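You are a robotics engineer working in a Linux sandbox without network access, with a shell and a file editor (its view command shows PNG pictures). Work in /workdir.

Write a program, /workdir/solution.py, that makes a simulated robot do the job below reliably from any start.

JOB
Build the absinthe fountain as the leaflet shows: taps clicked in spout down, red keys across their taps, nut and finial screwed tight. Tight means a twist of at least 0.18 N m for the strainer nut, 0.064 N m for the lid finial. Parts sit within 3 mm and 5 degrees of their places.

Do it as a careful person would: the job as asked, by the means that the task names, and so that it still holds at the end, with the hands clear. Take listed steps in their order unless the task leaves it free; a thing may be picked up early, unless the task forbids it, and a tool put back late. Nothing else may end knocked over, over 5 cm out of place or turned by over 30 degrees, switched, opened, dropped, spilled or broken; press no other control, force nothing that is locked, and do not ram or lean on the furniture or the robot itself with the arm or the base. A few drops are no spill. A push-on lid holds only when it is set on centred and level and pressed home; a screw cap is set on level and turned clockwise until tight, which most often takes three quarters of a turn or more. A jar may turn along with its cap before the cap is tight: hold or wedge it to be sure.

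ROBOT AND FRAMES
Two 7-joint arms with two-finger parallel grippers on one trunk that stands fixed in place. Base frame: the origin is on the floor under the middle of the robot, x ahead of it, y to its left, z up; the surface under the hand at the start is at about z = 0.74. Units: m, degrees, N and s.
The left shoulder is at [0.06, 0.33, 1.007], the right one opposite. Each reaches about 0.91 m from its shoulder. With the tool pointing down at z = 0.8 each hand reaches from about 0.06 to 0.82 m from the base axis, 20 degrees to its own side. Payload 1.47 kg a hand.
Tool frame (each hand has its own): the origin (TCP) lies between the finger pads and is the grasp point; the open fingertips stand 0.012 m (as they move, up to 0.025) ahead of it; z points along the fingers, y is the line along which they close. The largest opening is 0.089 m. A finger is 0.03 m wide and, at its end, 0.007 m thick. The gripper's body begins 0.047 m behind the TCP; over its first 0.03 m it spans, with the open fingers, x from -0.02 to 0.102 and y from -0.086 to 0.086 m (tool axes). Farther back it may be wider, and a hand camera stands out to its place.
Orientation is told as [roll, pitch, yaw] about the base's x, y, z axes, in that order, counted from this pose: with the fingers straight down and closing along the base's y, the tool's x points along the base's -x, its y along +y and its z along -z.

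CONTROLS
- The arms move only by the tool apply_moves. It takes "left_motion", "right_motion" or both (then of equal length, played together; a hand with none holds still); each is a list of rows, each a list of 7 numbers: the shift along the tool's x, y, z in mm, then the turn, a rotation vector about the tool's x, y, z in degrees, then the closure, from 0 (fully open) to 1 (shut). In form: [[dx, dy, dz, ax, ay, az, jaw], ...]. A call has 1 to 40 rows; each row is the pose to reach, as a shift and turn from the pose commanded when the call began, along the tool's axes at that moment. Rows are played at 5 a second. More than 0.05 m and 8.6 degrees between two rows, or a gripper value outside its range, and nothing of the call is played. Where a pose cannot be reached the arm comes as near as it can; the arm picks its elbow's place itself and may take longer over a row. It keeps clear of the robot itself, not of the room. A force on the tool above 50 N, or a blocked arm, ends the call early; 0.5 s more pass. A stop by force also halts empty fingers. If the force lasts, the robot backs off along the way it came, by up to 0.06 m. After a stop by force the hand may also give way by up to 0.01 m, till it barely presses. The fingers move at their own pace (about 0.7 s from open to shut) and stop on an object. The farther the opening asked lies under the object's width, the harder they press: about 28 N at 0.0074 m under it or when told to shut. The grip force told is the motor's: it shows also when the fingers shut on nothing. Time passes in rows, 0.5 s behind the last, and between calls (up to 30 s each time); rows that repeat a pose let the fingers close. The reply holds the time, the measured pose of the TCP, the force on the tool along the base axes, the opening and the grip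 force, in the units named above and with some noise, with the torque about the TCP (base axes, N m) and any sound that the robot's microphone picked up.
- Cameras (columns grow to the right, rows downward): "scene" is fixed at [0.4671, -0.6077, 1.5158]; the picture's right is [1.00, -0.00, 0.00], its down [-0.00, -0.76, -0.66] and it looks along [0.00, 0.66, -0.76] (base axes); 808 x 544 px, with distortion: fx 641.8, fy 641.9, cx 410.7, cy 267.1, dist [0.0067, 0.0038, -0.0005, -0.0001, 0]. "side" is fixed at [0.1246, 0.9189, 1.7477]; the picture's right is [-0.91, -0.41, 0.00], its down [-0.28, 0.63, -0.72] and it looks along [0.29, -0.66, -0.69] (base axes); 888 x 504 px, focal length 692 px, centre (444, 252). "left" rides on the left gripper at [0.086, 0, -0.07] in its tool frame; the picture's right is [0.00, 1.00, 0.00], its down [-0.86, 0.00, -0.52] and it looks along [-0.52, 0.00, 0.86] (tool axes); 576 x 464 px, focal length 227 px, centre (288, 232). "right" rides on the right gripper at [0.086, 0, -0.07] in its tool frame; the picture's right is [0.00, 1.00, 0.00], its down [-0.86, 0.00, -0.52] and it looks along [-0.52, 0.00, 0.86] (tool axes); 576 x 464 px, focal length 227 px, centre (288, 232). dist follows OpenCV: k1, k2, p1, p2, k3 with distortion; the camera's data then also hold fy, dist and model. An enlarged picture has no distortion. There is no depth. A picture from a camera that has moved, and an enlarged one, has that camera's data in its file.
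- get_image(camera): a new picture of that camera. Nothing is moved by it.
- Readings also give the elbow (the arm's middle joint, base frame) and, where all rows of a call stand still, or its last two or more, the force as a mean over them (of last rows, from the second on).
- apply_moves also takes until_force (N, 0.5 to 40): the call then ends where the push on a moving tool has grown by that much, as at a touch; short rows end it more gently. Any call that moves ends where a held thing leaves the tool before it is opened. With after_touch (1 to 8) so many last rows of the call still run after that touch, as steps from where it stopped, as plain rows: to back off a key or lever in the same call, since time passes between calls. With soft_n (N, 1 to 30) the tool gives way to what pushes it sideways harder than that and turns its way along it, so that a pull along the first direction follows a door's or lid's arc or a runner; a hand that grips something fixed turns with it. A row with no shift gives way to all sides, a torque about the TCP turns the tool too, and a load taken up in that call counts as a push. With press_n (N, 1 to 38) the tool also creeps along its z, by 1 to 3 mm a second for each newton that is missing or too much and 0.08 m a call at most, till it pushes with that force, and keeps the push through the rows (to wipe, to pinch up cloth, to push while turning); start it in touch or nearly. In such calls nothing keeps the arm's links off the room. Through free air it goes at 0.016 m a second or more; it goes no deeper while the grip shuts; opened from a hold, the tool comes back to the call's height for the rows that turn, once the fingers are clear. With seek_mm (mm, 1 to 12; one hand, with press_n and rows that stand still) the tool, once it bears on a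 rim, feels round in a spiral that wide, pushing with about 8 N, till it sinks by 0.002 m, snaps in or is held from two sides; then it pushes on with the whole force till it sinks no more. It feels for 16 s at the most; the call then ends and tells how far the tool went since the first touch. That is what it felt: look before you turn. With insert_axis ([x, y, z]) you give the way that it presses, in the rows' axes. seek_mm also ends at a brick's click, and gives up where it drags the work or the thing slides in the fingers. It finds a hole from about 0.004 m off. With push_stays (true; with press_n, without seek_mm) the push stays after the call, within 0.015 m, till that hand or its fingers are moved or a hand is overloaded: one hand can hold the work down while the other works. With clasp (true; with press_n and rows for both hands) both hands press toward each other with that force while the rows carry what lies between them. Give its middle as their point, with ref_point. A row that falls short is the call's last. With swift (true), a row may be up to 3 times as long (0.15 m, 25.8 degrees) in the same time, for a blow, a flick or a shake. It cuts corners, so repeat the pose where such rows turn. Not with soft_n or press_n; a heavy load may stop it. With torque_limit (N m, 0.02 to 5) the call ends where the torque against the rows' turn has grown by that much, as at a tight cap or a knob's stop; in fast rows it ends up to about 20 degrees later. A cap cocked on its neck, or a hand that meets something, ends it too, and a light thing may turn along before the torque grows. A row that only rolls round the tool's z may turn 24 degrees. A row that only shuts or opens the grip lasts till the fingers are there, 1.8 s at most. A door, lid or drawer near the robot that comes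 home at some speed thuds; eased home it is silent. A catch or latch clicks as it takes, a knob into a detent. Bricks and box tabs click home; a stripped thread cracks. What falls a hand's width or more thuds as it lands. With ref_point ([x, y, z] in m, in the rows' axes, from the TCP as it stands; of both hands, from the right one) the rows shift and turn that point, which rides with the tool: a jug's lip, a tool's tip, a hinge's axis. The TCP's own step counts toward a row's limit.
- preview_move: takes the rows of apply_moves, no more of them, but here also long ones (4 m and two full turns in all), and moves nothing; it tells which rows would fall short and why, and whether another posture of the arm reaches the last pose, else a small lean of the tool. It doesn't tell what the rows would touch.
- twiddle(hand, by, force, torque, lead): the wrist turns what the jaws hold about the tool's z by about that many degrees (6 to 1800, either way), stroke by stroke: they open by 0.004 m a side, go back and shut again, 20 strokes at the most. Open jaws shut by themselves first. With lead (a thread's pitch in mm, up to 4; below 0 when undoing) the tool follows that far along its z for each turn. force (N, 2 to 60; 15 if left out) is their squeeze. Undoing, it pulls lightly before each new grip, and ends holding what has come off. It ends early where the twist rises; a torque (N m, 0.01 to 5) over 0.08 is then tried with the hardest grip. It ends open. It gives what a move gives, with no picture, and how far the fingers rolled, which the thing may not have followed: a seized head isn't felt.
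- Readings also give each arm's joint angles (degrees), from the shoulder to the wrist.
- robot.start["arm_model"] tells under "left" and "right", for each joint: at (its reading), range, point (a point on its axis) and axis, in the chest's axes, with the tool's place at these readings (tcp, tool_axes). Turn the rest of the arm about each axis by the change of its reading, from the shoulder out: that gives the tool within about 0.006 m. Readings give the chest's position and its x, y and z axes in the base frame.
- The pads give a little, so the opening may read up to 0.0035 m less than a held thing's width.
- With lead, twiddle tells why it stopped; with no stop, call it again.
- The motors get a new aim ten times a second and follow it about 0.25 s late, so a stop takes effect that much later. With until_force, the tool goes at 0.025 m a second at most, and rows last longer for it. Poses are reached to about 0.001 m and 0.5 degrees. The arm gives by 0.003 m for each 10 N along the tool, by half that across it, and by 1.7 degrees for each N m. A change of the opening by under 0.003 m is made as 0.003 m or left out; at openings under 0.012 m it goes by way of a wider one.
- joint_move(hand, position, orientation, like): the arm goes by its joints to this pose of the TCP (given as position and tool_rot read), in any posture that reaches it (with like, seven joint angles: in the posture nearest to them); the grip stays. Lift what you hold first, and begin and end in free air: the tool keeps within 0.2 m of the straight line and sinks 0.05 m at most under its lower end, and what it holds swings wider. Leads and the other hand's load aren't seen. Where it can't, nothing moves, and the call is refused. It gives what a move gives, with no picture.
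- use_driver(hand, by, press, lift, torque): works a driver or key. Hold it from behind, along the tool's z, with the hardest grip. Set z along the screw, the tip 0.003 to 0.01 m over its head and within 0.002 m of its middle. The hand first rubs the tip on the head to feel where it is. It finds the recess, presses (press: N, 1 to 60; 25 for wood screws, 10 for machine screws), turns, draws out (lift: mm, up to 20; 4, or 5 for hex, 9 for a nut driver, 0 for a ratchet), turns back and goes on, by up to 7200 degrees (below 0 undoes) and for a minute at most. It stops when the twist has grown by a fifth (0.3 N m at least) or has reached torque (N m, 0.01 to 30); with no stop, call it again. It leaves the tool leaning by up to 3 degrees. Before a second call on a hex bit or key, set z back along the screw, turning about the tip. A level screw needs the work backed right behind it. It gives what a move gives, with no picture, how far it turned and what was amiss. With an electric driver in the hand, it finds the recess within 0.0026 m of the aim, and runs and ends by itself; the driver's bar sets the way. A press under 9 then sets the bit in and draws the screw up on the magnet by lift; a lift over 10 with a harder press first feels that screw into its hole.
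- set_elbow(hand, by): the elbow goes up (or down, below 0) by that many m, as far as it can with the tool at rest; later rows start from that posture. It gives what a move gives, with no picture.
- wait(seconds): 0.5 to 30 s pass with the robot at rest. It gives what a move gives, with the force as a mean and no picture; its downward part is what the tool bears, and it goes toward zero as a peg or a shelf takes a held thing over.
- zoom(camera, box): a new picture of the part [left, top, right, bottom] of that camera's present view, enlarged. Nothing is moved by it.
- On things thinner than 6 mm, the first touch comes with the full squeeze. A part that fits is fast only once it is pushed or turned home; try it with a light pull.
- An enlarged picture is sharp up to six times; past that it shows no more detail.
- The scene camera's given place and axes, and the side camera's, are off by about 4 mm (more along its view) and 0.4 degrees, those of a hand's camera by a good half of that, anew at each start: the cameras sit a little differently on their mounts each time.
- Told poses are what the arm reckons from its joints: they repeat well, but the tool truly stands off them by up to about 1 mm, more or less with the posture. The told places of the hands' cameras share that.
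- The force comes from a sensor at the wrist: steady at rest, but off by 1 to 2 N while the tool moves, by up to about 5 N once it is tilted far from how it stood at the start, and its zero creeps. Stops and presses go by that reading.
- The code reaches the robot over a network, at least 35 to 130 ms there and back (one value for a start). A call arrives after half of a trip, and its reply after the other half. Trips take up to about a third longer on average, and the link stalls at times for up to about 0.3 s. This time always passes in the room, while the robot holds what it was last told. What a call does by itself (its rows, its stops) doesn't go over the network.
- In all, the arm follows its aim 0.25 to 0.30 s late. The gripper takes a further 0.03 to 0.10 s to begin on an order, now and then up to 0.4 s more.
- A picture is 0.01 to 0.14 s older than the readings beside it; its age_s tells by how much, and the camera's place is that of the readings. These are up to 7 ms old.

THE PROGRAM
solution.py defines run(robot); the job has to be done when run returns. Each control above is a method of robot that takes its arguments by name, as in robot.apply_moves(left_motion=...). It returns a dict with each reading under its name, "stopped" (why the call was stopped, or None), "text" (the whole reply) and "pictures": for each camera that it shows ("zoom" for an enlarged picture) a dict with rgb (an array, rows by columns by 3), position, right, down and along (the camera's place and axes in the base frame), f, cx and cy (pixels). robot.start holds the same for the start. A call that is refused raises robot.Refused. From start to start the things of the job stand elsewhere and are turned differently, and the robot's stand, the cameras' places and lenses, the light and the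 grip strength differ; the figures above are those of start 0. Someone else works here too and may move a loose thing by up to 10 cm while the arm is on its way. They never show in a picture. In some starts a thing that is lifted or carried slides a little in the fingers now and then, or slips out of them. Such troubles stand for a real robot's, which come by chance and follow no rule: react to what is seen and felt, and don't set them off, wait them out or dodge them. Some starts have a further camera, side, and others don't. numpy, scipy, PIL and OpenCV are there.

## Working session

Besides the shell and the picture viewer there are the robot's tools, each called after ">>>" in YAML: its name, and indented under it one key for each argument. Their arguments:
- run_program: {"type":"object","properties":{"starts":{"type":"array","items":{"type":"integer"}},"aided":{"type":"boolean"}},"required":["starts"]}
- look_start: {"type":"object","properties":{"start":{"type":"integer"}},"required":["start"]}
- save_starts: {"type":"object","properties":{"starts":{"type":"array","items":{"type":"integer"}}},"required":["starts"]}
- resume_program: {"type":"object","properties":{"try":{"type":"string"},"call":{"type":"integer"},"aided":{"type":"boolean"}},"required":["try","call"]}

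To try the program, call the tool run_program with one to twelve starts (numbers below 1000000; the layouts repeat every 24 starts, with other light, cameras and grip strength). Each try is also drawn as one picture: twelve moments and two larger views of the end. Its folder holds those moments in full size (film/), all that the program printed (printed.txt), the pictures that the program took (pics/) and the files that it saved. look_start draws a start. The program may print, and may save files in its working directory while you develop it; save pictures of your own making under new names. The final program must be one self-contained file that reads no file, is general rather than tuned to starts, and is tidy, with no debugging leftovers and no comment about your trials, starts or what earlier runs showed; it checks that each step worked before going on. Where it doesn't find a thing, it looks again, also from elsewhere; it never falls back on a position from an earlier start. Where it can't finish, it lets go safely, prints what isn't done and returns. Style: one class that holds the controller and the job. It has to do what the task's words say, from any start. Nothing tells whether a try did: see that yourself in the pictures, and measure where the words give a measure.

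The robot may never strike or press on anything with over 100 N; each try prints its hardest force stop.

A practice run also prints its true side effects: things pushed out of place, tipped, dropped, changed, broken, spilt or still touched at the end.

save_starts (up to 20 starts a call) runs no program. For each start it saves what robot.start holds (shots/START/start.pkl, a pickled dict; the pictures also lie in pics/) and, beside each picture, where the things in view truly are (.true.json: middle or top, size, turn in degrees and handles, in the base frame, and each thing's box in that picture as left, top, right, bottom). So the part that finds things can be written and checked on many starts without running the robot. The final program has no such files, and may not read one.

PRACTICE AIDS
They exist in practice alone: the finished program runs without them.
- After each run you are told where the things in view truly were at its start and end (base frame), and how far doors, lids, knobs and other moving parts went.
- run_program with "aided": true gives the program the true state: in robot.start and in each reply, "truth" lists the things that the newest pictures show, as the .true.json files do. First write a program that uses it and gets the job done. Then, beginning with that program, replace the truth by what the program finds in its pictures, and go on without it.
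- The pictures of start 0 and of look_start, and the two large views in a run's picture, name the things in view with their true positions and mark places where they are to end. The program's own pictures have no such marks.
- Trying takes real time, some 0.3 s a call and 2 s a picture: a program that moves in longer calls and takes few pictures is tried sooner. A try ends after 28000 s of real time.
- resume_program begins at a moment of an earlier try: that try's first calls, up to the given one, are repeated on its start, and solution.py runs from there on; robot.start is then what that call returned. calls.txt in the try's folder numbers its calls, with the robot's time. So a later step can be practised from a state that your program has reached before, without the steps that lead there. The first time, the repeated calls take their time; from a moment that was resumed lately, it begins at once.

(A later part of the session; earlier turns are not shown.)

```bash
cd /workdir; cat src/a_geometry.py src/b_robot.py
```

```text
"""Builds the absinthe fountain with two arms, guided by the hand cameras and the wrist forces."""
from functools import lru_cache
from itertools import product
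from types import SimpleNamespace as Record

import cv2
import numpy as np
from scipy import ndimage
from scipy.optimize import linear_sum_assignment
from scipy.sparse.csgraph import dijkstra
from scipy.spatial import cKDTree
from scipy.spatial.transform import Rotation

MM = 0.001
X, Y, Z = np.eye(3)
TABLE = 0.74


# ---------------------------------------------------------------- poses

def rot(axis, degrees):
    """Rotation matrices about the x (0), y (1) or z (2) axis."""
    a = np.radians(degrees)
    m = np.zeros(np.shape(a) + (3, 3))
    i, j = (axis + 1) % 3, (axis + 2) % 3
    m[..., axis, axis] = 1
    m[..., i, i] = m[..., j, j] = np.cos(a)
    m[..., j, i] = np.sin(a)
    m[..., i, j] = -np.sin(a)
    return m


def pose(position=(0, 0, 0), rotation=np.eye(3)):
    position, rotation = np.asarray(position, float), np.asarray(rotation, float)
    m = np.zeros(np.broadcast_shapes(position.shape[:-1], rotation.shape[:-2]) + (4, 4))
    m[..., :3, :3], m[..., :3, 3], m[..., 3, 3] = rotation, position, 1
    return m


def shift(x=0.0, y=0.0, z=0.0):
    """A shift given in millimetres."""
    return pose(np.stack(np.broadcast_arrays(x, y, z), -1) * MM)


def turn(axis, degrees):
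    return pose(rotation=rot(axis, degrees))


def apply(frame, points):
    return np.asarray(points) @ frame[:3, :3].T + frame[:3, 3]


def unit(vectors):
    return vectors / (np.linalg.norm(vectors, axis=-1, keepdims=True) + 1e-12)


def wrap(degrees):
    return (degrees + 180.0) % 360.0 - 180.0


def heading(vector):
    return np.degrees(np.arctan2(vector[..., 1], vector[..., 0]))


def angle(a, b):
    return np.degrees(np.arccos(np.clip((unit(a) * unit(b)).sum(-1), -1, 1)))


def difference(a, b):
    """Shift (m) and rotation vector (degrees) that lead from pose a to pose b, in a's axes."""
    d = np.linalg.inv(a) @ b
    return d[:3, 3], Rotation.from_matrix(d[:3, :3]).as_rotvec(degrees=True)


def about(point, degrees):
    """A turn about the vertical through a point."""
    return pose(point) @ turn(2, degrees) @ pose(-point)


def between(a, b, step, swing):
    """Poses along the straight way from a to b, at most step (m) and swing (degrees) apart."""
    d, r = difference(a, b)
    n = max(1, int(np.ceil(max(np.linalg.norm(d) / step, np.linalg.norm(r) / swing) - 1e-6)))
    t = np.arange(1, n + 1)[:, None] / n
    return a @ pose(d * t, Rotation.from_rotvec(r * t, degrees=True).as_matrix())


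# ---------------------------------------------------------------- solids: boxes and cone frustums

# "joins" holds the slope of the surface that goes on smoothly at either end, or SHARP where there is an edge.
SOLID = np.dtype([("frame", float, (4, 4)), ("size", float, 3), ("round", bool), ("joins", float, 2), ("colour", "U6")])
SHARP = np.inf


def box(colour, x, y, z):
    """A box between the given limits (mm); a flat one is an outline drawn on a face."""
    limits = np.array([x, y, z], float) * MM
    return np.array([(pose(limits.mean(1)), np.ptp(limits, axis=1) / 2, False, SHARP, colour)], SOLID)


def lathe(colour, *profile):
    """A body of revolution from its (radius, height) profile in mm; gentle bends are not edges."""
    profile = np.array(profile, float) * MM
    steps = np.diff(profile, axis=0)
    slopes = steps[:, 0] / (steps[:, 1] + 1e-12)
    sharp = angle(steps[1:], steps[:-1]) > 30
    joins = np.stack([np.r_[SHARP, np.where(sharp, SHARP, slopes[:-1])], np.r_[np.where(sharp, SHARP, slopes[1:]), SHARP]], 1)
    return np.array([(pose(Z * (a[1] + b[1]) / 2), (a[0], b[0], (b[1] - a[1]) / 2), True, joins[i], colour)
                     for i, (a, b) in enumerate(zip(profile, profile[1:])) if b[1] > a[1]], SOLID)


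def rod(colour, radius, low, high):
    return lathe(colour, (radius, low), (radius, high))


def ring(radius, height):
    """A circle drawn on a face."""
    return np.array([(shift(z=height), (radius * MM, radius * MM, 0), True, (SHARP, 0), "")], SOLID)


def moved(frame, solids):
    solids = solids.copy()
    solids["frame"] = frame @ solids["frame"]
    return solids


def join(*solids):
    return np.concatenate(solids)


NOTHING = np.zeros(0, SOLID)


def opaque(solids):
    return solids[solids["colour"] != "glass"]


def half_sizes(solids):
    """Half the extent of each solid along its own axes."""
    size = solids["size"].copy()
    size[solids["round"], :2] = size[solids["round"], :2].max(1, keepdims=True)
    return size


def lowest(solids):
    """The height of each solid's lowest point."""
    x, y, z = (np.abs(solids["frame"][:, 2, :3]) * half_sizes(solids)).T
    return solids["frame"][:, 2, 3] - np.where(solids["round"], np.hypot(x, y), x + y) - z


def local(solids, points):
    """The points in each solid's own frame: (solids, points, 3)."""
    return (points[None] - solids["frame"][:, None, :3, 3]) @ solids["frame"][:, :3, :3]


def distance(solids, points):
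    """Distance of each point from each solid, below zero inside: (solids, points)."""
    x, y, z = np.moveaxis(local(solids, points), -1, 0)
    a, b, h = solids["size"].T[:, :, None]
    slope = (b - a) / (2 * h + 1e-9)
    radial = (np.hypot(x, y) - (a + b) / 2 - slope * np.clip(z, -h, h)) / np.hypot(1, slope * (np.abs(z) < h))
    u, v = np.abs(x) - a, np.abs(y) - b
    flat = np.where((u > 0) & (v > 0), np.hypot(u, v), np.maximum(u, v))
    u, v = np.where(solids["round"][:, None], radial, flat), np.abs(z) - h
    return np.where((u > 0) & (v > 0), np.hypot(u, v), np.maximum(u, v))


def hidden(solids, eye, points, grow):
    """Which points the solids, grown by that much, hide from the eye."""
    solids = solids[(solids["size"] + grow > 0).all(1) & (solids["size"] > 0).all(1)]
    start = local(solids, points)
    ray = local(solids, eye[None]) - start + 1e-12
    size = solids["size"][:, None] + grow
    limit = np.where(solids["round"][:, None, None] & [True, True, False], 1.0, size)
    low, high = (-limit - start) / ray, (limit - start) / ray
    enter = np.maximum(np.minimum(low, high).max(-1), 0)
    leave = np.minimum(np.maximum(low, high).min(-1), 1)
    slope = (size[..., 1] - size[..., 0]) / (2 * size[..., 2])
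    radius, widening = size[..., :2].mean(-1) + slope * start[..., 2], slope * ray[..., 2]
    a = (ray[..., :2] ** 2).sum(-1) - widening ** 2
    b = (ray[..., :2] * start[..., :2]).sum(-1) - radius * widening
    c = (start[..., :2] ** 2).sum(-1) - radius ** 2
    t = np.stack([enter, leave, np.clip(-b / (np.abs(a) + 1e-12), enter, leave)])
    within = (a * t * t + 2 * b * t + c).min(0) < 0
    return ((enter < leave) & (within | ~solids["round"][:, None])).any(0)


def spaced(length, spacing, least=1):
    """Fractions that divide a length evenly."""
    n = max(least, int(np.ceil(length / spacing)))
    return (np.arange(n) + 0.5) / n


def circle(radius, height, spacing):
    a = 2 * np.pi * spaced(2 * np.pi * radius, spacing, 8)
    return np.stack([radius * np.cos(a), radius * np.sin(a), np.full(len(a), height)], 1)


def surface(solids, spacing=5 * MM):
    """Points on the solids; glass is open at its ends."""
    points = []
    for frame, size, is_round, _, colour in solids[(solids["size"] > 0).all(1)]:
        a, b, h = size
        if is_round:
            levels = np.linspace(0, 1, int(np.hypot(2 * h, b - a) / spacing) + 2)
            rings = [(a + (b - a) * t, h * (2 * t - 1)) for t in levels]
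            rings += [(r, h) for r in np.arange(spacing / 2, b - spacing / 2, spacing) if colour != "glass"]
            own = np.vstack([circle(r, z, spacing) for r, z in rings])
        else:
            axes = [np.linspace(-s, s, int(2 * s / spacing) + 2) for s in size]
            own = np.stack(np.meshgrid(*axes), -1).reshape(-1, 3)
            own = own[(np.abs(own) > size - 1e-9).any(1)]
        points.append(apply(frame, own))
    return np.vstack(points)


def edges(solids, eye, spacing):
    """Points and tangents along the creases and outlines that the solids show to the eye."""
    points, tangents = [np.zeros((0, 3))], [np.zeros((0, 3))]
    for (frame, size, is_round, joins, _), seen in zip(solids, local(solids, eye[None])[:, 0]):
        a, b, h = size
        lines, curves = [], []
        if is_round:
            slope = (b - a) / (2 * h + 1e-12)
            for radius, z, beyond in zip((a, b), (-h, h), joins):
                p = circle(radius, z, spacing)
                outward, upward = p[:, :2] @ seen[:2] / radius - radius, seen[2] - z
                if beyond != SHARP:
                    p = p[((outward > slope * upward) != (outward > beyond * upward)) & (z > 0)]
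                curves.append((p, unit(np.cross(Z, p))))
            graze = (a + slope * (seen[2] + h)) / (np.hypot(*seen[:2]) + 1e-9) if h else 1
            for side in (-1, 1) if abs(graze) < 1 else ():
                out = rot(2, heading(seen) + side * np.degrees(np.arccos(graze)))[:, 0]
                lines.append((out * a - Z * h, out * b + Z * h))
        else:
            corners = np.unique(np.array(list(product((-1, 1), repeat=3))) * size, axis=0)
            lines = [(p, q) for i, p in enumerate(corners) for q in corners[:i] if (p != q).sum() == 1]
        for p, q in lines:
            t = spaced(np.linalg.norm(q - p), spacing)[:, None]
            curves.append((p + (q - p) * t, np.tile(unit(q - p), (len(t), 1))))
        points += [apply(frame, p) for p, _ in curves]
        tangents += [t @ frame[:3, :3].T for _, t in curves]
    points, tangents = np.vstack(points), np.vstack(tangents)
    shown = ~hidden(opaque(solids), eye, points, -0.1 * MM)
    return points[shown], tangents[shown]


# ---------------------------------------------------------------- the robot's body

HANDS = ("left", "right")
OTHER = {"left": "right", "right": "left"}
SIDE = {"left": 1.0, "right": -1.0}
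SHOULDER = {hand: np.array([0.06, 0.33 * SIDE[hand], 1.007]) for hand in HANDS}
UPPER_ARM = np.array([0.0525, 0.0, 0.293])
FOREARM = np.array([-0.0775, 0.0, 0.3425])
WRIST = np.array([-0.076, 0.0, 0.2468])
JOINT_LOW = np.array([-165.0, -105, -165, 38, -165, -80, -168])
JOINT_HIGH = np.array([165.0, 105, 165, 170, 165, 155, 168])
DOWN = np.diag([-1.0, 1.0, -1.0])
FULL_OPENING = 88.7
CAMERA = pose((0.086, 0, -0.07), rot(1, -31.1) @ rot(2, 90))


def mirror(hand):
    return np.array([-SIDE[hand], 1] * 3 + [-SIDE[hand]])


def forward(hand, joints):
    """Tool pose, elbow and wrist of an arm."""
    q = np.asarray(joints, float) * mirror(hand)
    r = rot(2, q[..., 0]) @ rot(1, q[..., 1]) @ rot(2, q[..., 2])
    elbow = SHOULDER[hand] + r @ UPPER_ARM
    r = r @ rot(1, q[..., 3])
    wrist = elbow + r @ FOREARM
    r = r @ rot(2, q[..., 4]) @ rot(1, q[..., 5])
    return pose(wrist + r @ WRIST, r @ rot(2, q[..., 6] + 180)), elbow, wrist


def inverse(hand, tools):
    """Postures that reach the tool poses, two for each value tried for the last joint: (strain, joints)."""
    q7 = np.arange(-165.0, 165.1, 7.5)
    d = np.einsum("nji,nj->ni", tools[:, :3, :3], tools[:, :3, 3] - SHOULDER[hand])
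    d6 = np.einsum("kij,nj->nki", rot(2, q7 + 180), d) - WRIST
    a, b = np.linalg.norm(UPPER_ARM), np.linalg.norm(FOREARM)
    bend = ((d6 ** 2).sum(-1) - a * a - b * b) / (2 * a * b)
    n, k = np.nonzero(np.abs(bend) < 1)
    d6 = d6[n, k]
    q4 = np.degrees(np.arccos(bend[n, k]) + np.arctan2(*UPPER_ARM[::2]) - np.arctan2(*FOREARM[::2]))
    d4 = rot(1, -q4) @ UPPER_ARM + FOREARM
    ratio = d4[:, 2] / np.hypot(d6[:, 0], d6[:, 2])
    keep = np.tile(np.nonzero(np.abs(ratio) < 1)[0], 2)
    sign = np.repeat([1.0, -1.0], len(keep) // 2)
    strain, joints = np.full((len(tools), 2 * len(q7)), np.inf), np.zeros((len(tools), 2 * len(q7), 7))
    n, slot, q7, q4, d4, d6 = n[keep], 2 * k[keep] + (sign < 0), q7[k[keep]], q4[keep], d4[keep], d6[keep]
    q6 = wrap(np.degrees(sign * np.arccos(ratio[keep]) - np.arctan2(d6[:, 0], d6[:, 2])))
    q5 = wrap(180 - heading(np.einsum("nij,nj->ni", rot(1, q6), d6)))
    r = tools[n, :3, :3] @ rot(2, -q7 - 180) @ rot(1, -q6) @ rot(2, -q5) @ rot(1, -q4)
    q1 = heading(r[:, :, 2])
    q2 = np.degrees(np.arccos(np.clip(r[:, 2, 2], -1, 1)))
    q3 = np.degrees(np.arctan2(r[:, 2, 1], -r[:, 2, 0]))
    back = np.abs(q3) > 90
    q = np.stack([wrap(q1 + 180 * back), np.where(back, -q2, q2), wrap(q3 + 180 * back), q4, q5, q6, q7], 1)
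    spare = np.minimum(q - JOINT_LOW, JOINT_HIGH - q)
    effort = 3 * (0.3 - (r @ UPPER_ARM)[:, 2]) + np.abs(q5) / 150 + np.abs(q[:, 2]) / 300
    effort += (np.maximum(30 - spare, 0) ** 2).sum(1) / 900
    strain[n, slot], joints[n, slot] = np.where((spare > 0).all(1), effort, np.inf), q * mirror(hand)
    return strain, joints


def follow(hand, ways):
    """The easiest posture for each way, which is a few tool poses near each other: (strain, joints at each pose)."""
    strain, joints = inverse(hand, ways.reshape(-1, 4, 4))
    strain, joints = strain.reshape(*ways.shape[:2], -1).max(1), joints.reshape(*ways.shape[:2], -1, 7)
    strain[np.ptp(joints[..., 4:], axis=1).max(-1) > 40] = np.inf
    best, each = strain.argmin(1), np.arange(len(ways))
    return strain[each, best], joints[each, :, best]


def arm_balls(tool, elbow, wrist):
    """Centres and radii of balls that cover the forearm and the wrist."""
    t = np.linspace(0, 1, 8)[:, None]
    flange = apply(tool, (0, 0, -0.247))
    centres = np.vstack([elbow + (wrist - elbow) * t, (wrist + flange) / 2])
    return centres, np.r_[np.linspace(0.095, 0.07, 8), 0.065]


def fingertip(opening):
    """How far the fingertips stand ahead of the TCP (mm)."""
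    return np.sqrt(54.7 ** 2 - (opening / 2 - 9) ** 2) - 29.6


def link(a, b, width, depth):
    """A bar of the finger linkage from (y, z) to (y, z)."""
    span = np.subtract(b, a)
    frame = shift(0, *a) @ turn(0, heading(span))
    return moved(frame, box("black", (-depth, depth), (-width, np.linalg.norm(span) + width), (-width, width)))


def pads(opening):
    y, tip = opening / 2, fingertip(opening)
    pad = join(box("black", (-15, 15), (y, y + 2), (tip - 37, tip - 1)),
               box("black", (-16, 16), (y + 2, y + 7), (tip - 38, tip)))
    return join(pad, moved(turn(2, 180), pad))


@lru_cache(None)
def gripper(opening):
    """The hand's solids in the tool frame: first the pads, then the fingers, then the rest."""
    y, tip = opening / 2, fingertip(opening)
    pivot = (y + 11, tip - 46)
    finger = join(box("black", (-9, 9), (y + 7, y + 15), (tip - 46, tip - 9)),
                  link(pivot, (20, -75.6), 6.5, 15), link(pivot, (y + 40, tip - 70), 7, 8),
                  link((y + 40, tip - 70), (35, -90), 7, 7))
    return join(pads(opening), finger, moved(turn(2, 180), finger),
                box("white", (-27, 27), (-53, 53), (-80, -47)), box("white", (-39, 39), (-53, 53), (-155, -80)),
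                rod("white", 45, -260, -155), box("black", (-56, -29), (-20, 20), (-116, -79)),
                moved(CAMERA, join(box("black", (-14, 14), (-14, 14), (-27, -2)))),
                moved(shift(37, 0, -120) @ turn(1, 57), box("black", (-5, 5), (-8, 8), (0, 60))))


def arm_skin(hand, joints, opening):
    """Points on an arm and its hand."""
    tool, elbow, wrist = forward(hand, joints)
    centres, radii = arm_balls(tool, elbow, wrist)
    ball = np.vstack([circle(np.cos(a), np.sin(a), 0.35) for a in np.linspace(-1.4, 1.4, 9)])
    return np.vstack([apply(tool, surface(gripper(opening), 7 * MM)), (centres[:, None] + radii[:, None, None] * ball).reshape(-1, 3)])
```

```bash
cd /workdir; cat src/c_parts.py src/d_vision.py
```

```text
# ---------------------------------------------------------------- the things on the table (mm, upright, origin at the bottom)

def elbow_pipe():
    """The tap's spout: out of the valve, round a bend and down."""
    knots = np.array([(-9, 0), (-18, 0), (-22.2, -0.8), (-25.7, -3.2), (-28, -6.7), (-28.9, -10.8), (-30.1, -18.9)], float)
    pieces = join(*[moved(shift(a[0], 0, a[1]) @ turn(1, heading((b - a)[::-1])), rod("steel", 3, 0, np.linalg.norm(b - a)))
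                    for a, b in zip(knots, knots[1:])])
    pieces["joins"] = 0
    pieces["joins"][-1, 1] = SHARP
    return pieces


SHAPES = {
    "foot": join(lathe("steel", (66.5, 0), (67, 6), (39.5, 21), (19, 34), (19, 40)), rod("steel", 9, 40, 139),
                 box("steel", (-6, 6), (-6, 6), (139, 158)), rod("steel", 3.7, 158, 194.5)),
    "sleeve": join(rod("green", 15.8, 0, 100), ring(9.5, 100), ring(9.5, 0)),
    "hub": join(box("brass", (-27, 27), (-27, 27), (0, 26)), rod("brass", 22, 26, 30), ring(5, 30),
                *[moved(turn(2, a), box("", (27, 27), (-5.5, 5.5), (8.5, 17.5))) for a in (0, 90, 180, 270)]),
    "tap": join(rod("steel", 9.5, -9, 11), ring(5.7, 11), rod("steel", 4.3, -18.7, -9), elbow_pipe(),
                moved(turn(1, 90), join(rod("steel", 4.5, 8, 39), rod("steel", 9, 39, 43))),
                box("steel", (43, 56), (-4.7, 4.7), (-4, 4))),
    "key": join(lathe("brass", (2.8, 0), (3.9, 2.5), (3.9, 15)), rod("brass", 7.4, 15, 18),
                box("red", (-11.3, 11.3), (-2.8, 2.8), (18, 31.6))),
    "seal": join(rod("black", 21, 0, 8), ring(4.7, 8), ring(4.7, 0)),
    "bowl": join(lathe("glass", (27.3, 0), (40.2, 9), (48, 17.2), (51.3, 25), (52, 31), (52, 85)), ring(49, 85)),
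    "nut": join(rod("brass", 11, 0, 52), rod("brass", 12.8, 52, 68), ring(4.9, 0)),
    "lid": join(lathe("steel", (48, 0), (48, 6), (54, 6), (54, 9), (40, 18), (24, 23.2), (11, 26), (11, 39)),
                rod("steel", 2.7, 39, 50.5)),
    "finial": join(lathe("brass", (11.5, 0), (11.5, 18), (9.7, 23), (6.5, 28), (3.8, 31), (0.7, 33)), ring(4.3, 0)),
    "tap holder": box("black", (-30, 30), (-105, 105), (0, 16)),
    "key holder": box("black", (-20, 20), (-105, 105), (0, 16)),
}

SKINS = {kind: surface(solids, (2 if kind in ("tap", "key") else 3) * MM) for kind, solids in SHAPES.items()}

# How each kind may stand or lie, the usual way first: its turn from upright, and its height (mm) where it sits in a holder.
UPRIGHT = np.eye(4)
RESTS = {
    "foot": [(UPRIGHT, 0)],
    "bowl": [(UPRIGHT, 0)],
    "lid": [(UPRIGHT, 0)],
    "sleeve": [(UPRIGHT, 0), (turn(1, 90), 0)],
    "hub": [(UPRIGHT, 0), (turn(1, 90), 0), (turn(1, 180), 0)],
    "nut": [(turn(1, 88), 0), (UPRIGHT, 0), (turn(1, 180), 0)],
    "key": [(UPRIGHT, 0), (UPRIGHT, 6), (turn(0, 104), 0)],
    "finial": [(turn(1, 100), 0), (UPRIGHT, 0)],
    "tap holder": [(UPRIGHT, 0)],
    "key holder": [(UPRIGHT, 0)],
    "seal": [(UPRIGHT, 0)],
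    "tap": [(turn(0, 90), 0), (turn(0, -90), 0)],
}
COUNT = {"tap": 4, "key": 4}
TAP_SLOTS = shift(-17.5, np.array([-78, -26, 26, 78]), 25)

# The moves that leave a kind looking and fitting the same.
ROUND = turn(2, np.arange(0, 360, 15))
SYMMETRY = {
    "sleeve": np.concatenate([ROUND, shift(z=100) @ turn(0, 180) @ ROUND]),
    "seal": np.concatenate([ROUND, shift(z=8) @ turn(0, 180) @ ROUND]),
    "hub": ROUND[::6], "key": ROUND[::12], "tap": ROUND[:1],
    "foot": ROUND, "bowl": ROUND, "nut": ROUND, "lid": ROUND, "finial": ROUND,
}

# Where the pads may close on each kind: a frame whose y is the closing line, the width there,
# and how far past that point the fingertips should reach (mm).
PINCHES = {
    "foot": [(shift(z=184), 7.4, 12)],
    "sleeve": [(shift(z=82), 31.6, 17)],
    "hub": [(shift(z=14), 54, 12)],
    "tap": [(shift(-25, 0, -3) @ turn(2, a), 6, 9) for a in (0, 180)]
    + [(shift(7, 0, -3.85) @ turn(0, 90) @ turn(2, a), 29.7, 8) for a in (0, 180)],
    "key": [(shift(z=26), 5.6, 6), (shift(z=25) @ turn(2, 90), 22.6, 8)],
    "seal": [(shift(z=6.5), 42, 5)],
    "bowl": [(shift(0, 49.3, 76) @ turn(2, a), 5.5, 15) for a in (0, 180)],
    "nut": [(shift(z=60), 25.6, 12), (shift(z=28), 22, 12)],
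    "lid": [(shift(z=33), 22, 6)],
    "finial": [(shift(z=11), 23, 9)],
}


def resting(kind, rest):
    """The pose of a kind that rests with its middle over the origin."""
    turned, height = rest
    points = apply(turned, SKINS[kind])
    low, high = points.min(0), points.max(0)
    return pose((-(low[0] + high[0]) / 2, -(low[1] + high[1]) / 2, height * MM - low[2])) @ turned


def make_thing(kind, at):
    return Record(kind=kind, pose=at, built=False, score=0.0, rivals=[])


def solids_of(*things):
    return join(NOTHING, *[moved(thing.pose, SHAPES[thing.kind]) for thing in things])


def skin_of(*things):
    return np.vstack([np.zeros((0, 3))] + [apply(thing.pose, SKINS[thing.kind]) for thing in things])


# ---------------------------------------------------------------- fitting solids to pictures

def make_view(picture, camera, blockers):
    """A picture as log-chroma and log-brightness, with its camera's pose and what stands in the way."""
    r, g, b = np.moveaxis(np.log(cv2.GaussianBlur(picture["rgb"].astype(np.float32), (0, 0), 0.8) + 10), -1, 0)
    return Record(colours=np.dstack([r - g, b - g, (r + g + b) / 5]), camera=camera, eye=camera[:3, 3], f=picture["f"],
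                  centre=np.array([picture["cx"], picture["cy"]]) - 0.5, blockers=blockers)


def project(view, points):
    p = (points - view.eye) @ view.camera[:3, :3]
    return (p[..., :2] / np.maximum(p[..., 2:], 1e-3) * view.f + view.centre).astype(np.float32)


def sample(image, pixels):
    """The image's values at these pixels, zero outside of it."""
    values = ndimage.map_coordinates
    if image.ndim == 2:
        return values(image, [pixels[..., 1], pixels[..., 0]], order=1, output=np.float32)
    return np.stack([sample(image[..., i], pixels) for i in range(image.shape[2])], -1)


def in_picture(view, points, border=3):
    pixels = project(view, points)
    return ((pixels > border) & (pixels < np.array(view.colours.shape[1::-1]) - 1 - border)).all(-1)


def trace(view, solids, blockers, reach):
    """The strongest picture edges within reach of each visible point on the solids' edges."""
    pixel = np.linalg.norm(solids["frame"][:, :3, 3].mean(0) - view.eye) / view.f
    points, tangents = edges(solids, view.eye, max(8 * pixel, MM) if pixel < 0.4 * MM else 3 * pixel)
    normals = np.cross(unit(points - view.eye), tangents)
    keep = in_picture(view, points) & (np.linalg.norm(normals, axis=1) > 0.25)
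    keep[keep] = ~hidden(blockers, view.eye, points[keep], 0.3 * MM)
    points, tangents, normals = points[keep], tangents[keep], unit(normals[keep])
    n = int(reach / pixel) + 6
    across = points[:, None] + normals[:, None] * (np.arange(-n, n + 1) * pixel)[:, None]
    colours = sum(sample(view.colours, project(view, across + tangents[:, None] * k * pixel)) for k in (-2, 0, 2)) / 3
    change = np.linalg.norm(colours[:, 2:] - colours[:, :-2], axis=-1)
    left, middle, right = change[:, :-2], change[:, 1:-1], change[:, 2:]
    height = (change - ndimage.grey_opening(change, (1, 9)))[:, 1:-1]
    height *= (middle >= left) & (middle > right) & in_picture(view, across[:, 2:-2], 5)
    place = np.arange(2 - n, n - 1) + (right - left) / (2 * np.maximum(2 * middle - left - right, 1e-6))
    best = np.argsort(-height, axis=1)[:, :5]
    height = np.take_along_axis(height, best, 1)
    return Record(points=points, normals=normals, pixel=pixel, offsets=np.take_along_axis(place, best, 1) * pixel,
                  strengths=height ** 2 / (height ** 2 + 0.04 ** 2))


def agreement(found, shifts, blur):
    """How well each picture edge agrees with model edges that are shifted along their normals."""
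    return found.strengths * np.exp(-0.5 * ((shifts[..., None] - found.offsets) / np.hypot(blur, found.pixel)) ** 2)


def leverage(found, body):
    """How far each edge point moves along its normal for each of the body's free motions."""
    arm = found.points - apply(body.pose, body.pivot)
    return np.hstack([found.normals, np.cross(arm, found.normals)]) @ body.freedom


def nudge(body, amounts):
    motion, pivot = body.freedom @ amounts, apply(body.pose, body.pivot)
    body.pose = pose(pivot + motion[:3], Rotation.from_rotvec(motion[3:]).as_matrix()) @ pose(-pivot) @ body.pose
    body.moved = body.moved + amounts


def make_body(solids, at, shifts, turns, axes=np.eye(3), pivot=None):
    """Solids to be fitted; shifts (mm) and turns (degrees) tell how unsure the pose is along and about the axes."""
    freedom = np.kron(np.eye(2), axes) * np.r_[np.ones(3) * shifts * MM, np.radians(np.ones(3) * turns)]
    pivot = solids["frame"][:, :3, 3].mean(0) if pivot is None else pivot
    return Record(solids=solids, pose=at, freedom=freedom, pivot=pivot, moved=np.zeros(6), quality=0.0, seen=0)


def fit(views, bodies, slack=0.8 * MM):
    """Moves the bodies onto the edges in the views. Each view but the first may itself be off by the slack."""
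    def look(body, reach):
        others = [moved(b.pose, opaque(b.solids)) for b in bodies if b is not body]
        return [trace(view, moved(pose(drift) @ body.pose, body.solids),
                      join(view.blockers, *[moved(pose(drift), other) for other in others]), reach)
                for view, drift in zip(views, drifts)]

    drifts = np.zeros((len(views), 3))
    random = np.random.default_rng(0)
    for body in bodies:
        radius = np.linalg.norm(surface(body.solids, 10 * MM) - body.pivot, axis=1).max()
        reach = 2.5 * np.hypot(np.abs(body.freedom[:3]).max(), 0.7 * radius * np.abs(body.freedom[3:]).max())
        traces = look(body, min(reach, 20 * MM))
        levers = [leverage(found, body) for found in traces]
        count = sum(map(len, levers))
        guesses = random.normal(size=(1200, 6)) * 1.2
        for blur in np.geomspace(max(reach / 8, slack), max(slack / 2, 0.3 * MM), 5):
            scores = -0.004 * count * (guesses ** 2).sum(1)
            for found, lever in zip(traces, levers):
                every = len(lever) // 150 + 1
                few = Record(offsets=found.offsets[::every], strengths=found.strengths[::every], pixel=found.pixel)
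                scores += every * agreement(few, guesses @ lever[::every].T, blur).max(-1).sum(-1)
            elite = guesses[np.argsort(-scores)[:20]]
            jitter = np.minimum(0.4, 0.6 * blur / np.sqrt(sum((l ** 2).sum(0) for l in levers) / (count + 1) + 1e-12))
            guesses = np.vstack([elite, np.repeat(elite, 20, 0) + random.normal(size=(400, 6)) * jitter])
        nudge(body, elite[0])

    size = 6 * len(bodies)
    for blurs in ((1.0, 0.7, 0.5), (0.5, 0.3, 0.2), (0.2, 0.2)):
        rows = []
        for i, body in enumerate(bodies):
            for j, found in enumerate(look(body, 2.5 * blurs[0] * MM)):
                lever = np.zeros((len(found.points), size + drifts.size))
                lever[:, 6 * i:6 * i + 6] = leverage(found, body)
                lever[:, size + 3 * j:size + 3 * j + 3] = found.normals * slack * (j > 0)
                rows.append((body, found, lever))
        before = np.r_[np.concatenate([body.moved for body in bodies]), drifts.ravel() / (slack + 1e-12)]
        step = np.zeros(len(before))
        for blur in blurs:
            normal, pull = np.eye(len(step)), -before
            for _, found, lever in rows:
                match = agreement(found, lever @ step, blur * MM)
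                target = np.take_along_axis(found.offsets, match.argmax(1)[:, None], 1)[:, 0]
                weighted = lever.T * match.max(1) / (0.4 * MM + 2 * found.pixel) ** 2
                normal, pull = normal + weighted @ lever, pull + weighted @ target
            step = np.linalg.solve(normal, pull)
        for i, body in enumerate(bodies):
            nudge(body, step[6 * i:6 * i + 6])
        drifts += step[size:].reshape(-1, 3) * slack
    for body in bodies:
        match = np.concatenate([agreement(found, lever @ step, 0.3 * MM).max(1) for b, found, lever in rows if b is body])
        body.quality, body.seen = match.sum() / (len(match) + 5), len(match)
    return drifts
```

```bash
cd /workdir; cat src/d_wide.py src/e_planning.py
```

```text
# ---------------------------------------------------------------- finding things by colour in wide pictures

# Typical colours as they differ from the table's wood: log red/green, log blue/green, brightness.
PALETTE = {
    "wood": [(0, 0, 0), (0, 0, -0.25), (-0.05, 0.1, 0.1), (0.05, -0.08, -0.1)],
    "steel": [(-0.27, 0.32, 0.4), (-0.27, 0.32, -0.1), (-0.18, 0.24, 0), (-0.27, 0.32, -0.5), (-0.15, 0.22, -0.6)],
    "brass": [(-0.22, 0.05, 0.45), (-0.1, -0.2, 0.25), (-0.03, -0.35, -0.2), (0.1, -0.7, -0.2), (0.25, -1, -0.3)],
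    "red": [(0.3, 0.1, -0.1), (0.8, 0.1, -0.3)],
    "green": [(-0.22, -0.02, -0.15), (-0.4, 0.1, -0.25), (-0.7, -0.1, -0.4)],
}
COLOUR = {name: i for i, name in enumerate(PALETTE)}
COLOUR.update(glass=COLOUR["green"], black=COLOUR["steel"])
WORKSPACE = ((0.25, 1.0), (-0.55, 0.55))
NEARBY = np.array([shift(x, y) @ turn(2, a) for x, y, a in product((-1, 0, 1), (-1, 0, 1), (-3, 0, 3))])


def classify(view):
    """Each pixel's share in each colour of the palette."""
    red, blue, light = np.moveaxis(view.colours, -1, 0)
    brown = (red > 0.08) & (red < 0.6) & (blue < -0.1) & (blue > -0.7) & (light > 2.2)
    colours = view.colours - (np.median(view.colours[brown], axis=0) if brown.any() else 0)
    gaps = np.dstack([np.min([(((colours - sample) / (0.07, 0.1, 0.2)) ** 2).sum(-1) for sample in samples], 0)
                      for samples in PALETTE.values()])
    shares = np.exp((gaps.min(-1, keepdims=True) - gaps) / 2)
    return (shares / shares.sum(-1, keepdims=True)).astype(np.float32)


def uncovered(view, solids):
    """One where the picture shows none of the solids, zero on them and at its border."""
    mask = np.zeros(view.colours.shape[:2], np.uint8)
    mask[2:-2, 2:-2] = 1
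    for solid in solids[(solids["size"] > 0).all(1)]:
        points = surface(solid[None], 10 * MM)
        points = points[(points - view.eye) @ view.camera[:3, 2] > 5 * MM]
        if len(points):
            cv2.fillConvexPoly(mask, cv2.convexHull(np.rint(project(view, points)).astype(np.int32)), 0)
    return mask


def poll(views, points, colours):
    """For each view, how much the points show these colours, and whether it sees them at all."""
    shares, seen = [], []
    for view in views:
        height, width = view.open.shape
        u, v = np.moveaxis(np.clip(project(view, points) + 0.5, 0, (width - 1, height - 1)).astype(int), -1, 0)
        seen.append(view.open[v, u])
        shares.append(view.shares[v, u, colours] * seen[-1])
    return np.array(shares), np.array(seen)


def template(solids):
    """Coloured points inside resting solids, and points on the table round them."""
    solids = solids[(solids["size"] > 0).all(1)]
    skin = surface(solids)
    cloud = np.random.default_rng(0).uniform(skin.min(0), skin.max(0), (4000, 3))
    depth = distance(solids, cloud)
    inside = np.nonzero(depth.min(0) < -MM)[0][:40]
    directions = circle(1, 0, 0.25)
    rim = skin[(skin @ directions.T).argmax(0)] * (1, 1, 0) + directions * 5 * MM
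    lengths = np.r_[0, np.cumsum(np.linalg.norm(np.roll(rim, -1, 0) - rim, axis=1))]
    around = [np.interp(spaced(24, 1) * lengths[-1], lengths[:-1], rim[:, i], period=lengths[-1]) for i in range(3)]
    return Record(inside=cloud[inside], around=np.stack(around, 1), raised=skin[:, 2].min() > 3 * MM,
                  colours=np.array([COLOUR[c] for c in solids["colour"][depth.argmin(0)[inside]]]))


def likeness(views, shape, places):
    """How much the views look as if the template stood at each of the places, from 0 to 1."""
    def spread(points):
        return points @ places[:, :3, :3].transpose(0, 2, 1) + places[:, None, :3, 3]

    shares, seen = poll(views, spread(shape.inside), shape.colours)
    filled = shares.sum((0, 2)) / (seen.sum((0, 2)) + 0.3 * len(shape.inside))
    shares, seen = poll(views, spread(shape.around), COLOUR["wood"])
    if shape.raised:
        shares = shares + poll(views, spread(shape.around), COLOUR["black"])[0]
    return filled * (shares.max(0).sum(1) + 1) / (seen.max(0).sum(1) + 2)


def cells(area, step, height):
    return np.stack(np.meshgrid(np.arange(*area[0], step), np.arange(*area[1], step), [height], indexing="ij"), -1)[:, :, 0]


def bare(views, points):
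    """Whether some view sees wood through each point."""
    return poll(views, points, COLOUR["wood"])[0].max(0) > 0.6


def table_top(views):
    """The x and y limits of the wooden top, as far as the views show it."""
    grid = cells(WORKSPACE, 5 * MM, TABLE)
    patches, _ = ndimage.label(ndimage.binary_opening(bare(views, grid), iterations=2))
    top = grid[patches == np.bincount(patches[patches > 0], minlength=2).argmax()]
    return np.stack([top.min(0), top.max(0)], 1)[:2]


def search(views, kind, area):
    """The likeliest poses of a kind within the area (x and y limits), best first: (likeness, pose)."""
    found = []
    for rest in RESTS[kind]:
        lying = resting(kind, rest)
        shape = template(moved(lying, SHAPES[kind]))
        reach = np.linalg.norm(shape.around, axis=1)
        grid = cells(area, np.clip(reach.min() / 5, 2 * MM, 5 * MM), TABLE).reshape(-1, 3)
        core = np.linalg.norm(shape.inside[:, :2], axis=1).argmin()
        shares, seen = poll(views, grid + shape.inside[core] * Z, shape.colours[core])
        grid = grid[shares.sum(0) > 0.3 * seen.sum(0)]
        grid = grid[bare(views, grid[:, None] + circle(reach.max() + 0.02 * shape.raised, 0, 1)).mean(1) > 0.3]
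        yaws = np.arange(0, 360, 15 if np.ptp(reach) > 3 * MM else 360)
        scores = np.array([likeness(views, shape, pose(grid, rot(2, yaw))) for yaw in yaws])
        best, turned = scores.max(0), yaws[scores.argmax(0)]
        while len(grid) and best.max() > 0.2:
            i = best.argmax()
            near = pose(grid[i], rot(2, turned[i])) @ NEARBY
            for _ in range(3):
                scores = likeness(views, shape, near)
                near = near[scores.argmax()] @ NEARBY
            found.append((scores.max() * (1 if rest is RESTS[kind][0] else 0.85), near[len(near) // 2] @ lying))
            best = best * (np.linalg.norm(grid - grid[i], axis=1) > 1.5 * reach.min()) * (best > best[i] - 0.3)
    return sorted(found, key=lambda entry: -entry[0])


def find_clutter(views, area, things):
    """Points on walls round whatever stands on or beside the wooden top and is none of the known things."""
    step = 10 * MM
    grid = cells(((area[0, 0] + step, 1.15), (-0.7, 0.7)), step, TABLE)
    wood, seen = poll(views, grid, COLOUR["wood"])
    known = cKDTree(skin_of(*things)[:, :2]).query(grid[..., :2])[0] < 15 * MM
    covered = ndimage.binary_opening((wood.sum(0) < 0.55 * seen.sum(0)) & ~known, np.ones((2, 2)))
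    covered |= ndimage.binary_closing(covered, np.ones((7, 7))) & ~known
    heights = np.arange(0, 0.24, step)
    beside = area[1, 0] - grid[..., 1:2]
    filled = covered[..., None] & ((beside < -2 * step) | (heights < 1.5 * beside))
    return (grid[:, :, None] + heights[:, None] * Z)[filled & ~ndimage.binary_erosion(filled)]


def middle(thing):
    skin = skin_of(thing)
    return (skin.min(0) + skin.max(0)) / 2


def on_table(thing, unsure, turns):
    """A thing to be fitted that may have slid (mm) and turned (degrees) on the table."""
    return make_body(SHAPES[thing.kind], thing.pose, (unsure, unsure, 0.6), (0, 0, turns))


def rate(views, kind, at, likely=1.0):
    """A thing fitted to wide views, with a score for how sure it is."""
    thing = make_thing(kind, at)
    body = on_table(thing, 3, 8)
    fit(views, [body], 1.2 * MM)
    thing.pose, thing.likely, thing.score = body.pose, likely, likely * body.quality
    return thing


def candidates(views, kind, area, count):
    """Things of a kind that the views may show."""
    found = [rate(views, kind, at, likely) for likely, at in search(views, kind, area)[:count + 3]]
    lying = [thing for thing in found if kind in ("nut", "finial") and abs(thing.pose[2, 2]) < 0.5]
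    return found + [rate(views, kind, about(middle(thing), 180) @ thing.pose, thing.likely) for thing in lying[:2]]


def taps_in(views, holder):
    """The taps that the holder may hold, with their pegs to either side."""
    return [rate(views, "tap", holder.pose @ turn(2, a) @ slot, 0.8) for a in (0, 180) for slot in TAP_SLOTS]


def recognise(views, area, known):
    """The things on the table besides the known ones; each keeps the other poses that it may be in as rivals."""
    def cover(things):
        for view in views:
            view.open &= uncovered(view, solids_of(*things))
            view.blockers = join(view.blockers, opaque(solids_of(*things)))

    def choose(found, count):
        for _ in range(count):
            best = max(found, key=lambda thing: thing.score, default=None)
            if best and best.score > 0.3:
                near = [np.linalg.norm(middle(thing) - middle(best)) < 20 * MM + 0.3 * np.ptp(SKINS[best.kind]) for thing in found]
                best.rivals = [thing.pose for thing, close in zip(found, near)
                               if close and thing is not best and thing.score > 0.6 * best.score]
                found = [thing for thing, close in zip(found, near) if not close]
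                things.append(best)
                if best.kind != "tap holder":
                    cover([best])

    def lacking(kind):
        return COUNT.get(kind, 1) - sum(thing.kind == kind for thing in known + things)

    things = []
    for view in views:
        view.open, view.blockers = uncovered(view, view.hands), view.hands
    cover(known)
    for kind in RESTS:
        if lacking(kind):
            choose(candidates(views, kind, area, lacking(kind)), lacking(kind))
        if things and things[-1].kind == kind == "tap holder":
            holder = things[-1]
            choose(taps_in(views, holder), lacking("tap"))
            cover([holder])
    return things


# ---------------------------------------------------------------- planning: room, grips and routes

AMPLE = 15 * MM
BACK_OFF = 60.0


def room_for(solids, world):
    """How far the solids stay from the world's points, up to an ample distance."""
    centres, radii = solids["frame"][:, :3, 3], np.linalg.norm(half_sizes(solids), axis=1) + AMPLE
    close = world.query(centres, distance_upper_bound=radii.max())[0] < radii
    if not close.any():
        return AMPLE
    near = np.unique(np.concatenate(world.query_ball_point(centres[close], radii[close], return_sorted=False)))
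    return min(AMPLE, distance(solids[close], world.data[near]).min())


def room(hand, joints, solids, world):
    """How far an arm, with these solids on its tool, stays from the world and the table."""
    tool, elbow, wrist = forward(hand, joints)
    centres, radii = arm_balls(tool, elbow, wrist)
    solids = moved(tool, solids)
    gaps = np.minimum(world.query(centres, distance_upper_bound=0.12)[0], centres[:, 2] - TABLE) - radii
    return min(gaps.min(), lowest(solids).min() - TABLE, room_for(solids, world))


def crowding(gap):
    """The cost of having little room."""
    return np.inf if gap < MM else 2 * (1 - gap / AMPLE) ** 2 + 2 * MM / gap


def cheapest(bounds, evaluate, tries=np.inf):
    """The cheapest of some options; evaluate(i) gives option i or None, and costs no less than bounds[i]."""
    best = None
    for count, i in enumerate(np.argsort(bounds)):
        if count >= tries or not bounds[i] < (best.cost if best else np.inf):
            break
        option = evaluate(i)
        if option and option.cost < (best.cost if best else np.inf):
            best = option
    return best


@lru_cache(None)
def grip_choices(kind):
    """For each pinch and lean of the hand, the grips that the kind's own shape allows, best first."""
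    choices = []
    offsets = np.array(list(product(np.arange(-13, 13.1), np.arange(2, 19.0))))
    for (frame, width, depth), lean in product(PINCHES[kind], np.arange(-180, 180, 5 if kind == "tap" else 10)):
        aside, past = offsets[offsets[:, 1] <= depth].T
        costs = 4 / np.minimum(15 - np.abs(aside), past) + np.abs(aside) / 20 + (depth - past) / 20
        leaning = frame @ pose(rotation=DOWN) @ turn(1, lean)
        x, y, z = apply(np.linalg.inv(leaning), SKINS[kind]).T / MM
        wider = (np.abs(y) > width / 2 + 1) & (np.abs(y) < width / 2 + 8) & (z > -40) & (kind != "bowl")
        struck = ((np.abs(x[wider] - aside[:, None]) < 16.3) & (z[wider] < past[:, None] + 0.5)).any(1)
        tools = leaning @ shift(aside, 0, past - fingertip(width))
        choices.append([Record(tool=tools[i], width=width, cost=costs[i]) for i in np.argsort(costs) if not struck[i]])
    return [choice for choice in choices if choice]


def grips(kind, places, supports):
    """The best grip for each pinch and lean with which the pads clear the table and the supports at all the places."""
    def clears(grip):
        return all(room_for(moved(place @ grip.tool, pads(grip.width)), supports) > 1.5 * MM for place in places)

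    best = []
    for choice in grip_choices(kind):
        tools = np.array(places)[:, None] @ np.array([grip.tool for grip in choice])
        tips = tools[..., 2, :] @ np.array([(x * MM, 0, fingertip(choice[0].width) * MM, 1) for x in (-16, 16)]).T
        usable = ((tips.min(-1) > TABLE + 1.3 * MM) & (tools[..., 2, 2] < 0)).all(0)
        best.append(next((grip for grip, ok in zip(choice, usable) if ok and clears(grip)), None))
    return [grip for grip in best if grip]


def opening_for(grip):
    return min(round(grip.width) + 14, FULL_OPENING)


def stances(hand, chosen, places, leads, world):
    """For each grip that can be used at one of the places, the cheapest way to stand so, by the grip's id.

    The hand must be able to back off along its fingers, and to carry the thing along the leads (shifts in the room).
    """
    tools = places[None] @ np.array([grip.tool for grip in chosen]).reshape(-1, 1, 4, 4)
    g, p = np.nonzero(tools[..., 2, 2] < -0.1)
    if not len(g):
        return {}
    ways = np.stack([tools[g, p], tools[g, p] @ shift(z=-25), tools[g, p] @ shift(z=-BACK_OFF)]
                    + [pose(lead) @ tools[g, p] for lead in leads], 1)
    strain, joints = follow(hand, ways)
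    strain += 0.7 * (1 + ways[:, 0, 2, 2])

    def evaluate(i):
        solids = gripper(opening_for(chosen[g[i]]))
        gaps = []
        for q in joints[i]:
            gaps.append(room(hand, q, solids, world))
            if gaps[-1] < MM:
                return None
        body = room(hand, joints[i, 0], solids[12:], world)
        return Record(cost=strain[i] + crowding(min(gaps)) / 3 + crowding(body - 3 * MM) + crowding(gaps[2] - 4 * MM),
                      hand=hand, grip=chosen[g[i]], index=p[i], joints=joints[i], tool=ways[i, 0])

    found = [cheapest(np.where(g == k, strain, np.inf), evaluate, 8) for k in np.unique(g)]
    return {(hand, id(stance.grip)): stance for stance in found if stance}


def pairs(picks, puts):
    """The plans that use the same hand and grip at both ends."""
    return [Record(pick=pick, put=puts[key], cost=pick.grip.cost + pick.cost + puts[key].cost)
            for key, pick in picks.items() if key in puts]


def route(hand, start, goal, solids, world, random):
    """Postures to pass through, joint by joint, from one posture to another; None if no way is found."""
    ends = forward(hand, np.array([start, goal]))[0]
    spare = np.array([room(hand, q, solids, world) for q in (start, goal)])

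    def free(joints):
        away = np.linalg.norm(forward(hand, joints)[0][:3, 3] - ends[:, :3, 3], axis=1)
        return room(hand, joints, solids, world) > min(AMPLE, (spare + 0.1 * away).min()) - 2 * MM

    def passable(a, b):
        count = int(np.abs(b - a) @ (1, 1, 0.7, 0.7, 0.4, 0.4, 0.2) / 1.5) + 1
        return all(free(a + (b - a) * t) for t in random.permutation(spaced(count, 1)))

    if passable(start, goal):
        return [goal]
    blends = start + (goal - start) * np.clip(random.uniform(-0.4, 1.4, (120, 1)), 0, 1)
    tools = forward(hand, blends)[0]
    inward = unit((SHOULDER[hand] - tools[:, :3, 3]) * (1, 1, 0))
    steps = Z + inward * random.uniform(-0.3, 1, (120, 1)) + random.normal(size=(120, 3)) * 0.4
    strain, joints = inverse(hand, pose(steps * random.uniform(0.02, 0.18, (120, 1))) @ tools)
    strain += np.abs(joints - blends[:, None]).sum(-1) / 30
    nodes = [joints[i, k] for i, k in enumerate(strain.argmin(1)) if strain[i, k] < np.inf]
    nodes = np.array([start, goal] + list(filter(free, nodes)))
    lengths = np.linalg.norm((nodes[:, None] - nodes) * (2, 2, 1.5, 1.5, 1, 1, 0.5), axis=-1) + 20
    checked = set()
    for _ in range(300):
        before = dijkstra(lengths, indices=0, return_predecessors=True)[1]
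        if before[1] < 0:
            break
        path = [1]
        while path[0] != 0:
            path.insert(0, before[path[0]])
        for a, b in zip(path, path[1:]):
            if (a, b) not in checked and not passable(nodes[a], nodes[b]):
                lengths[a, b] = lengths[b, a] = 0
                break
            checked.add((a, b))
        else:
            return list(nodes[path[1:]])
    return None
```

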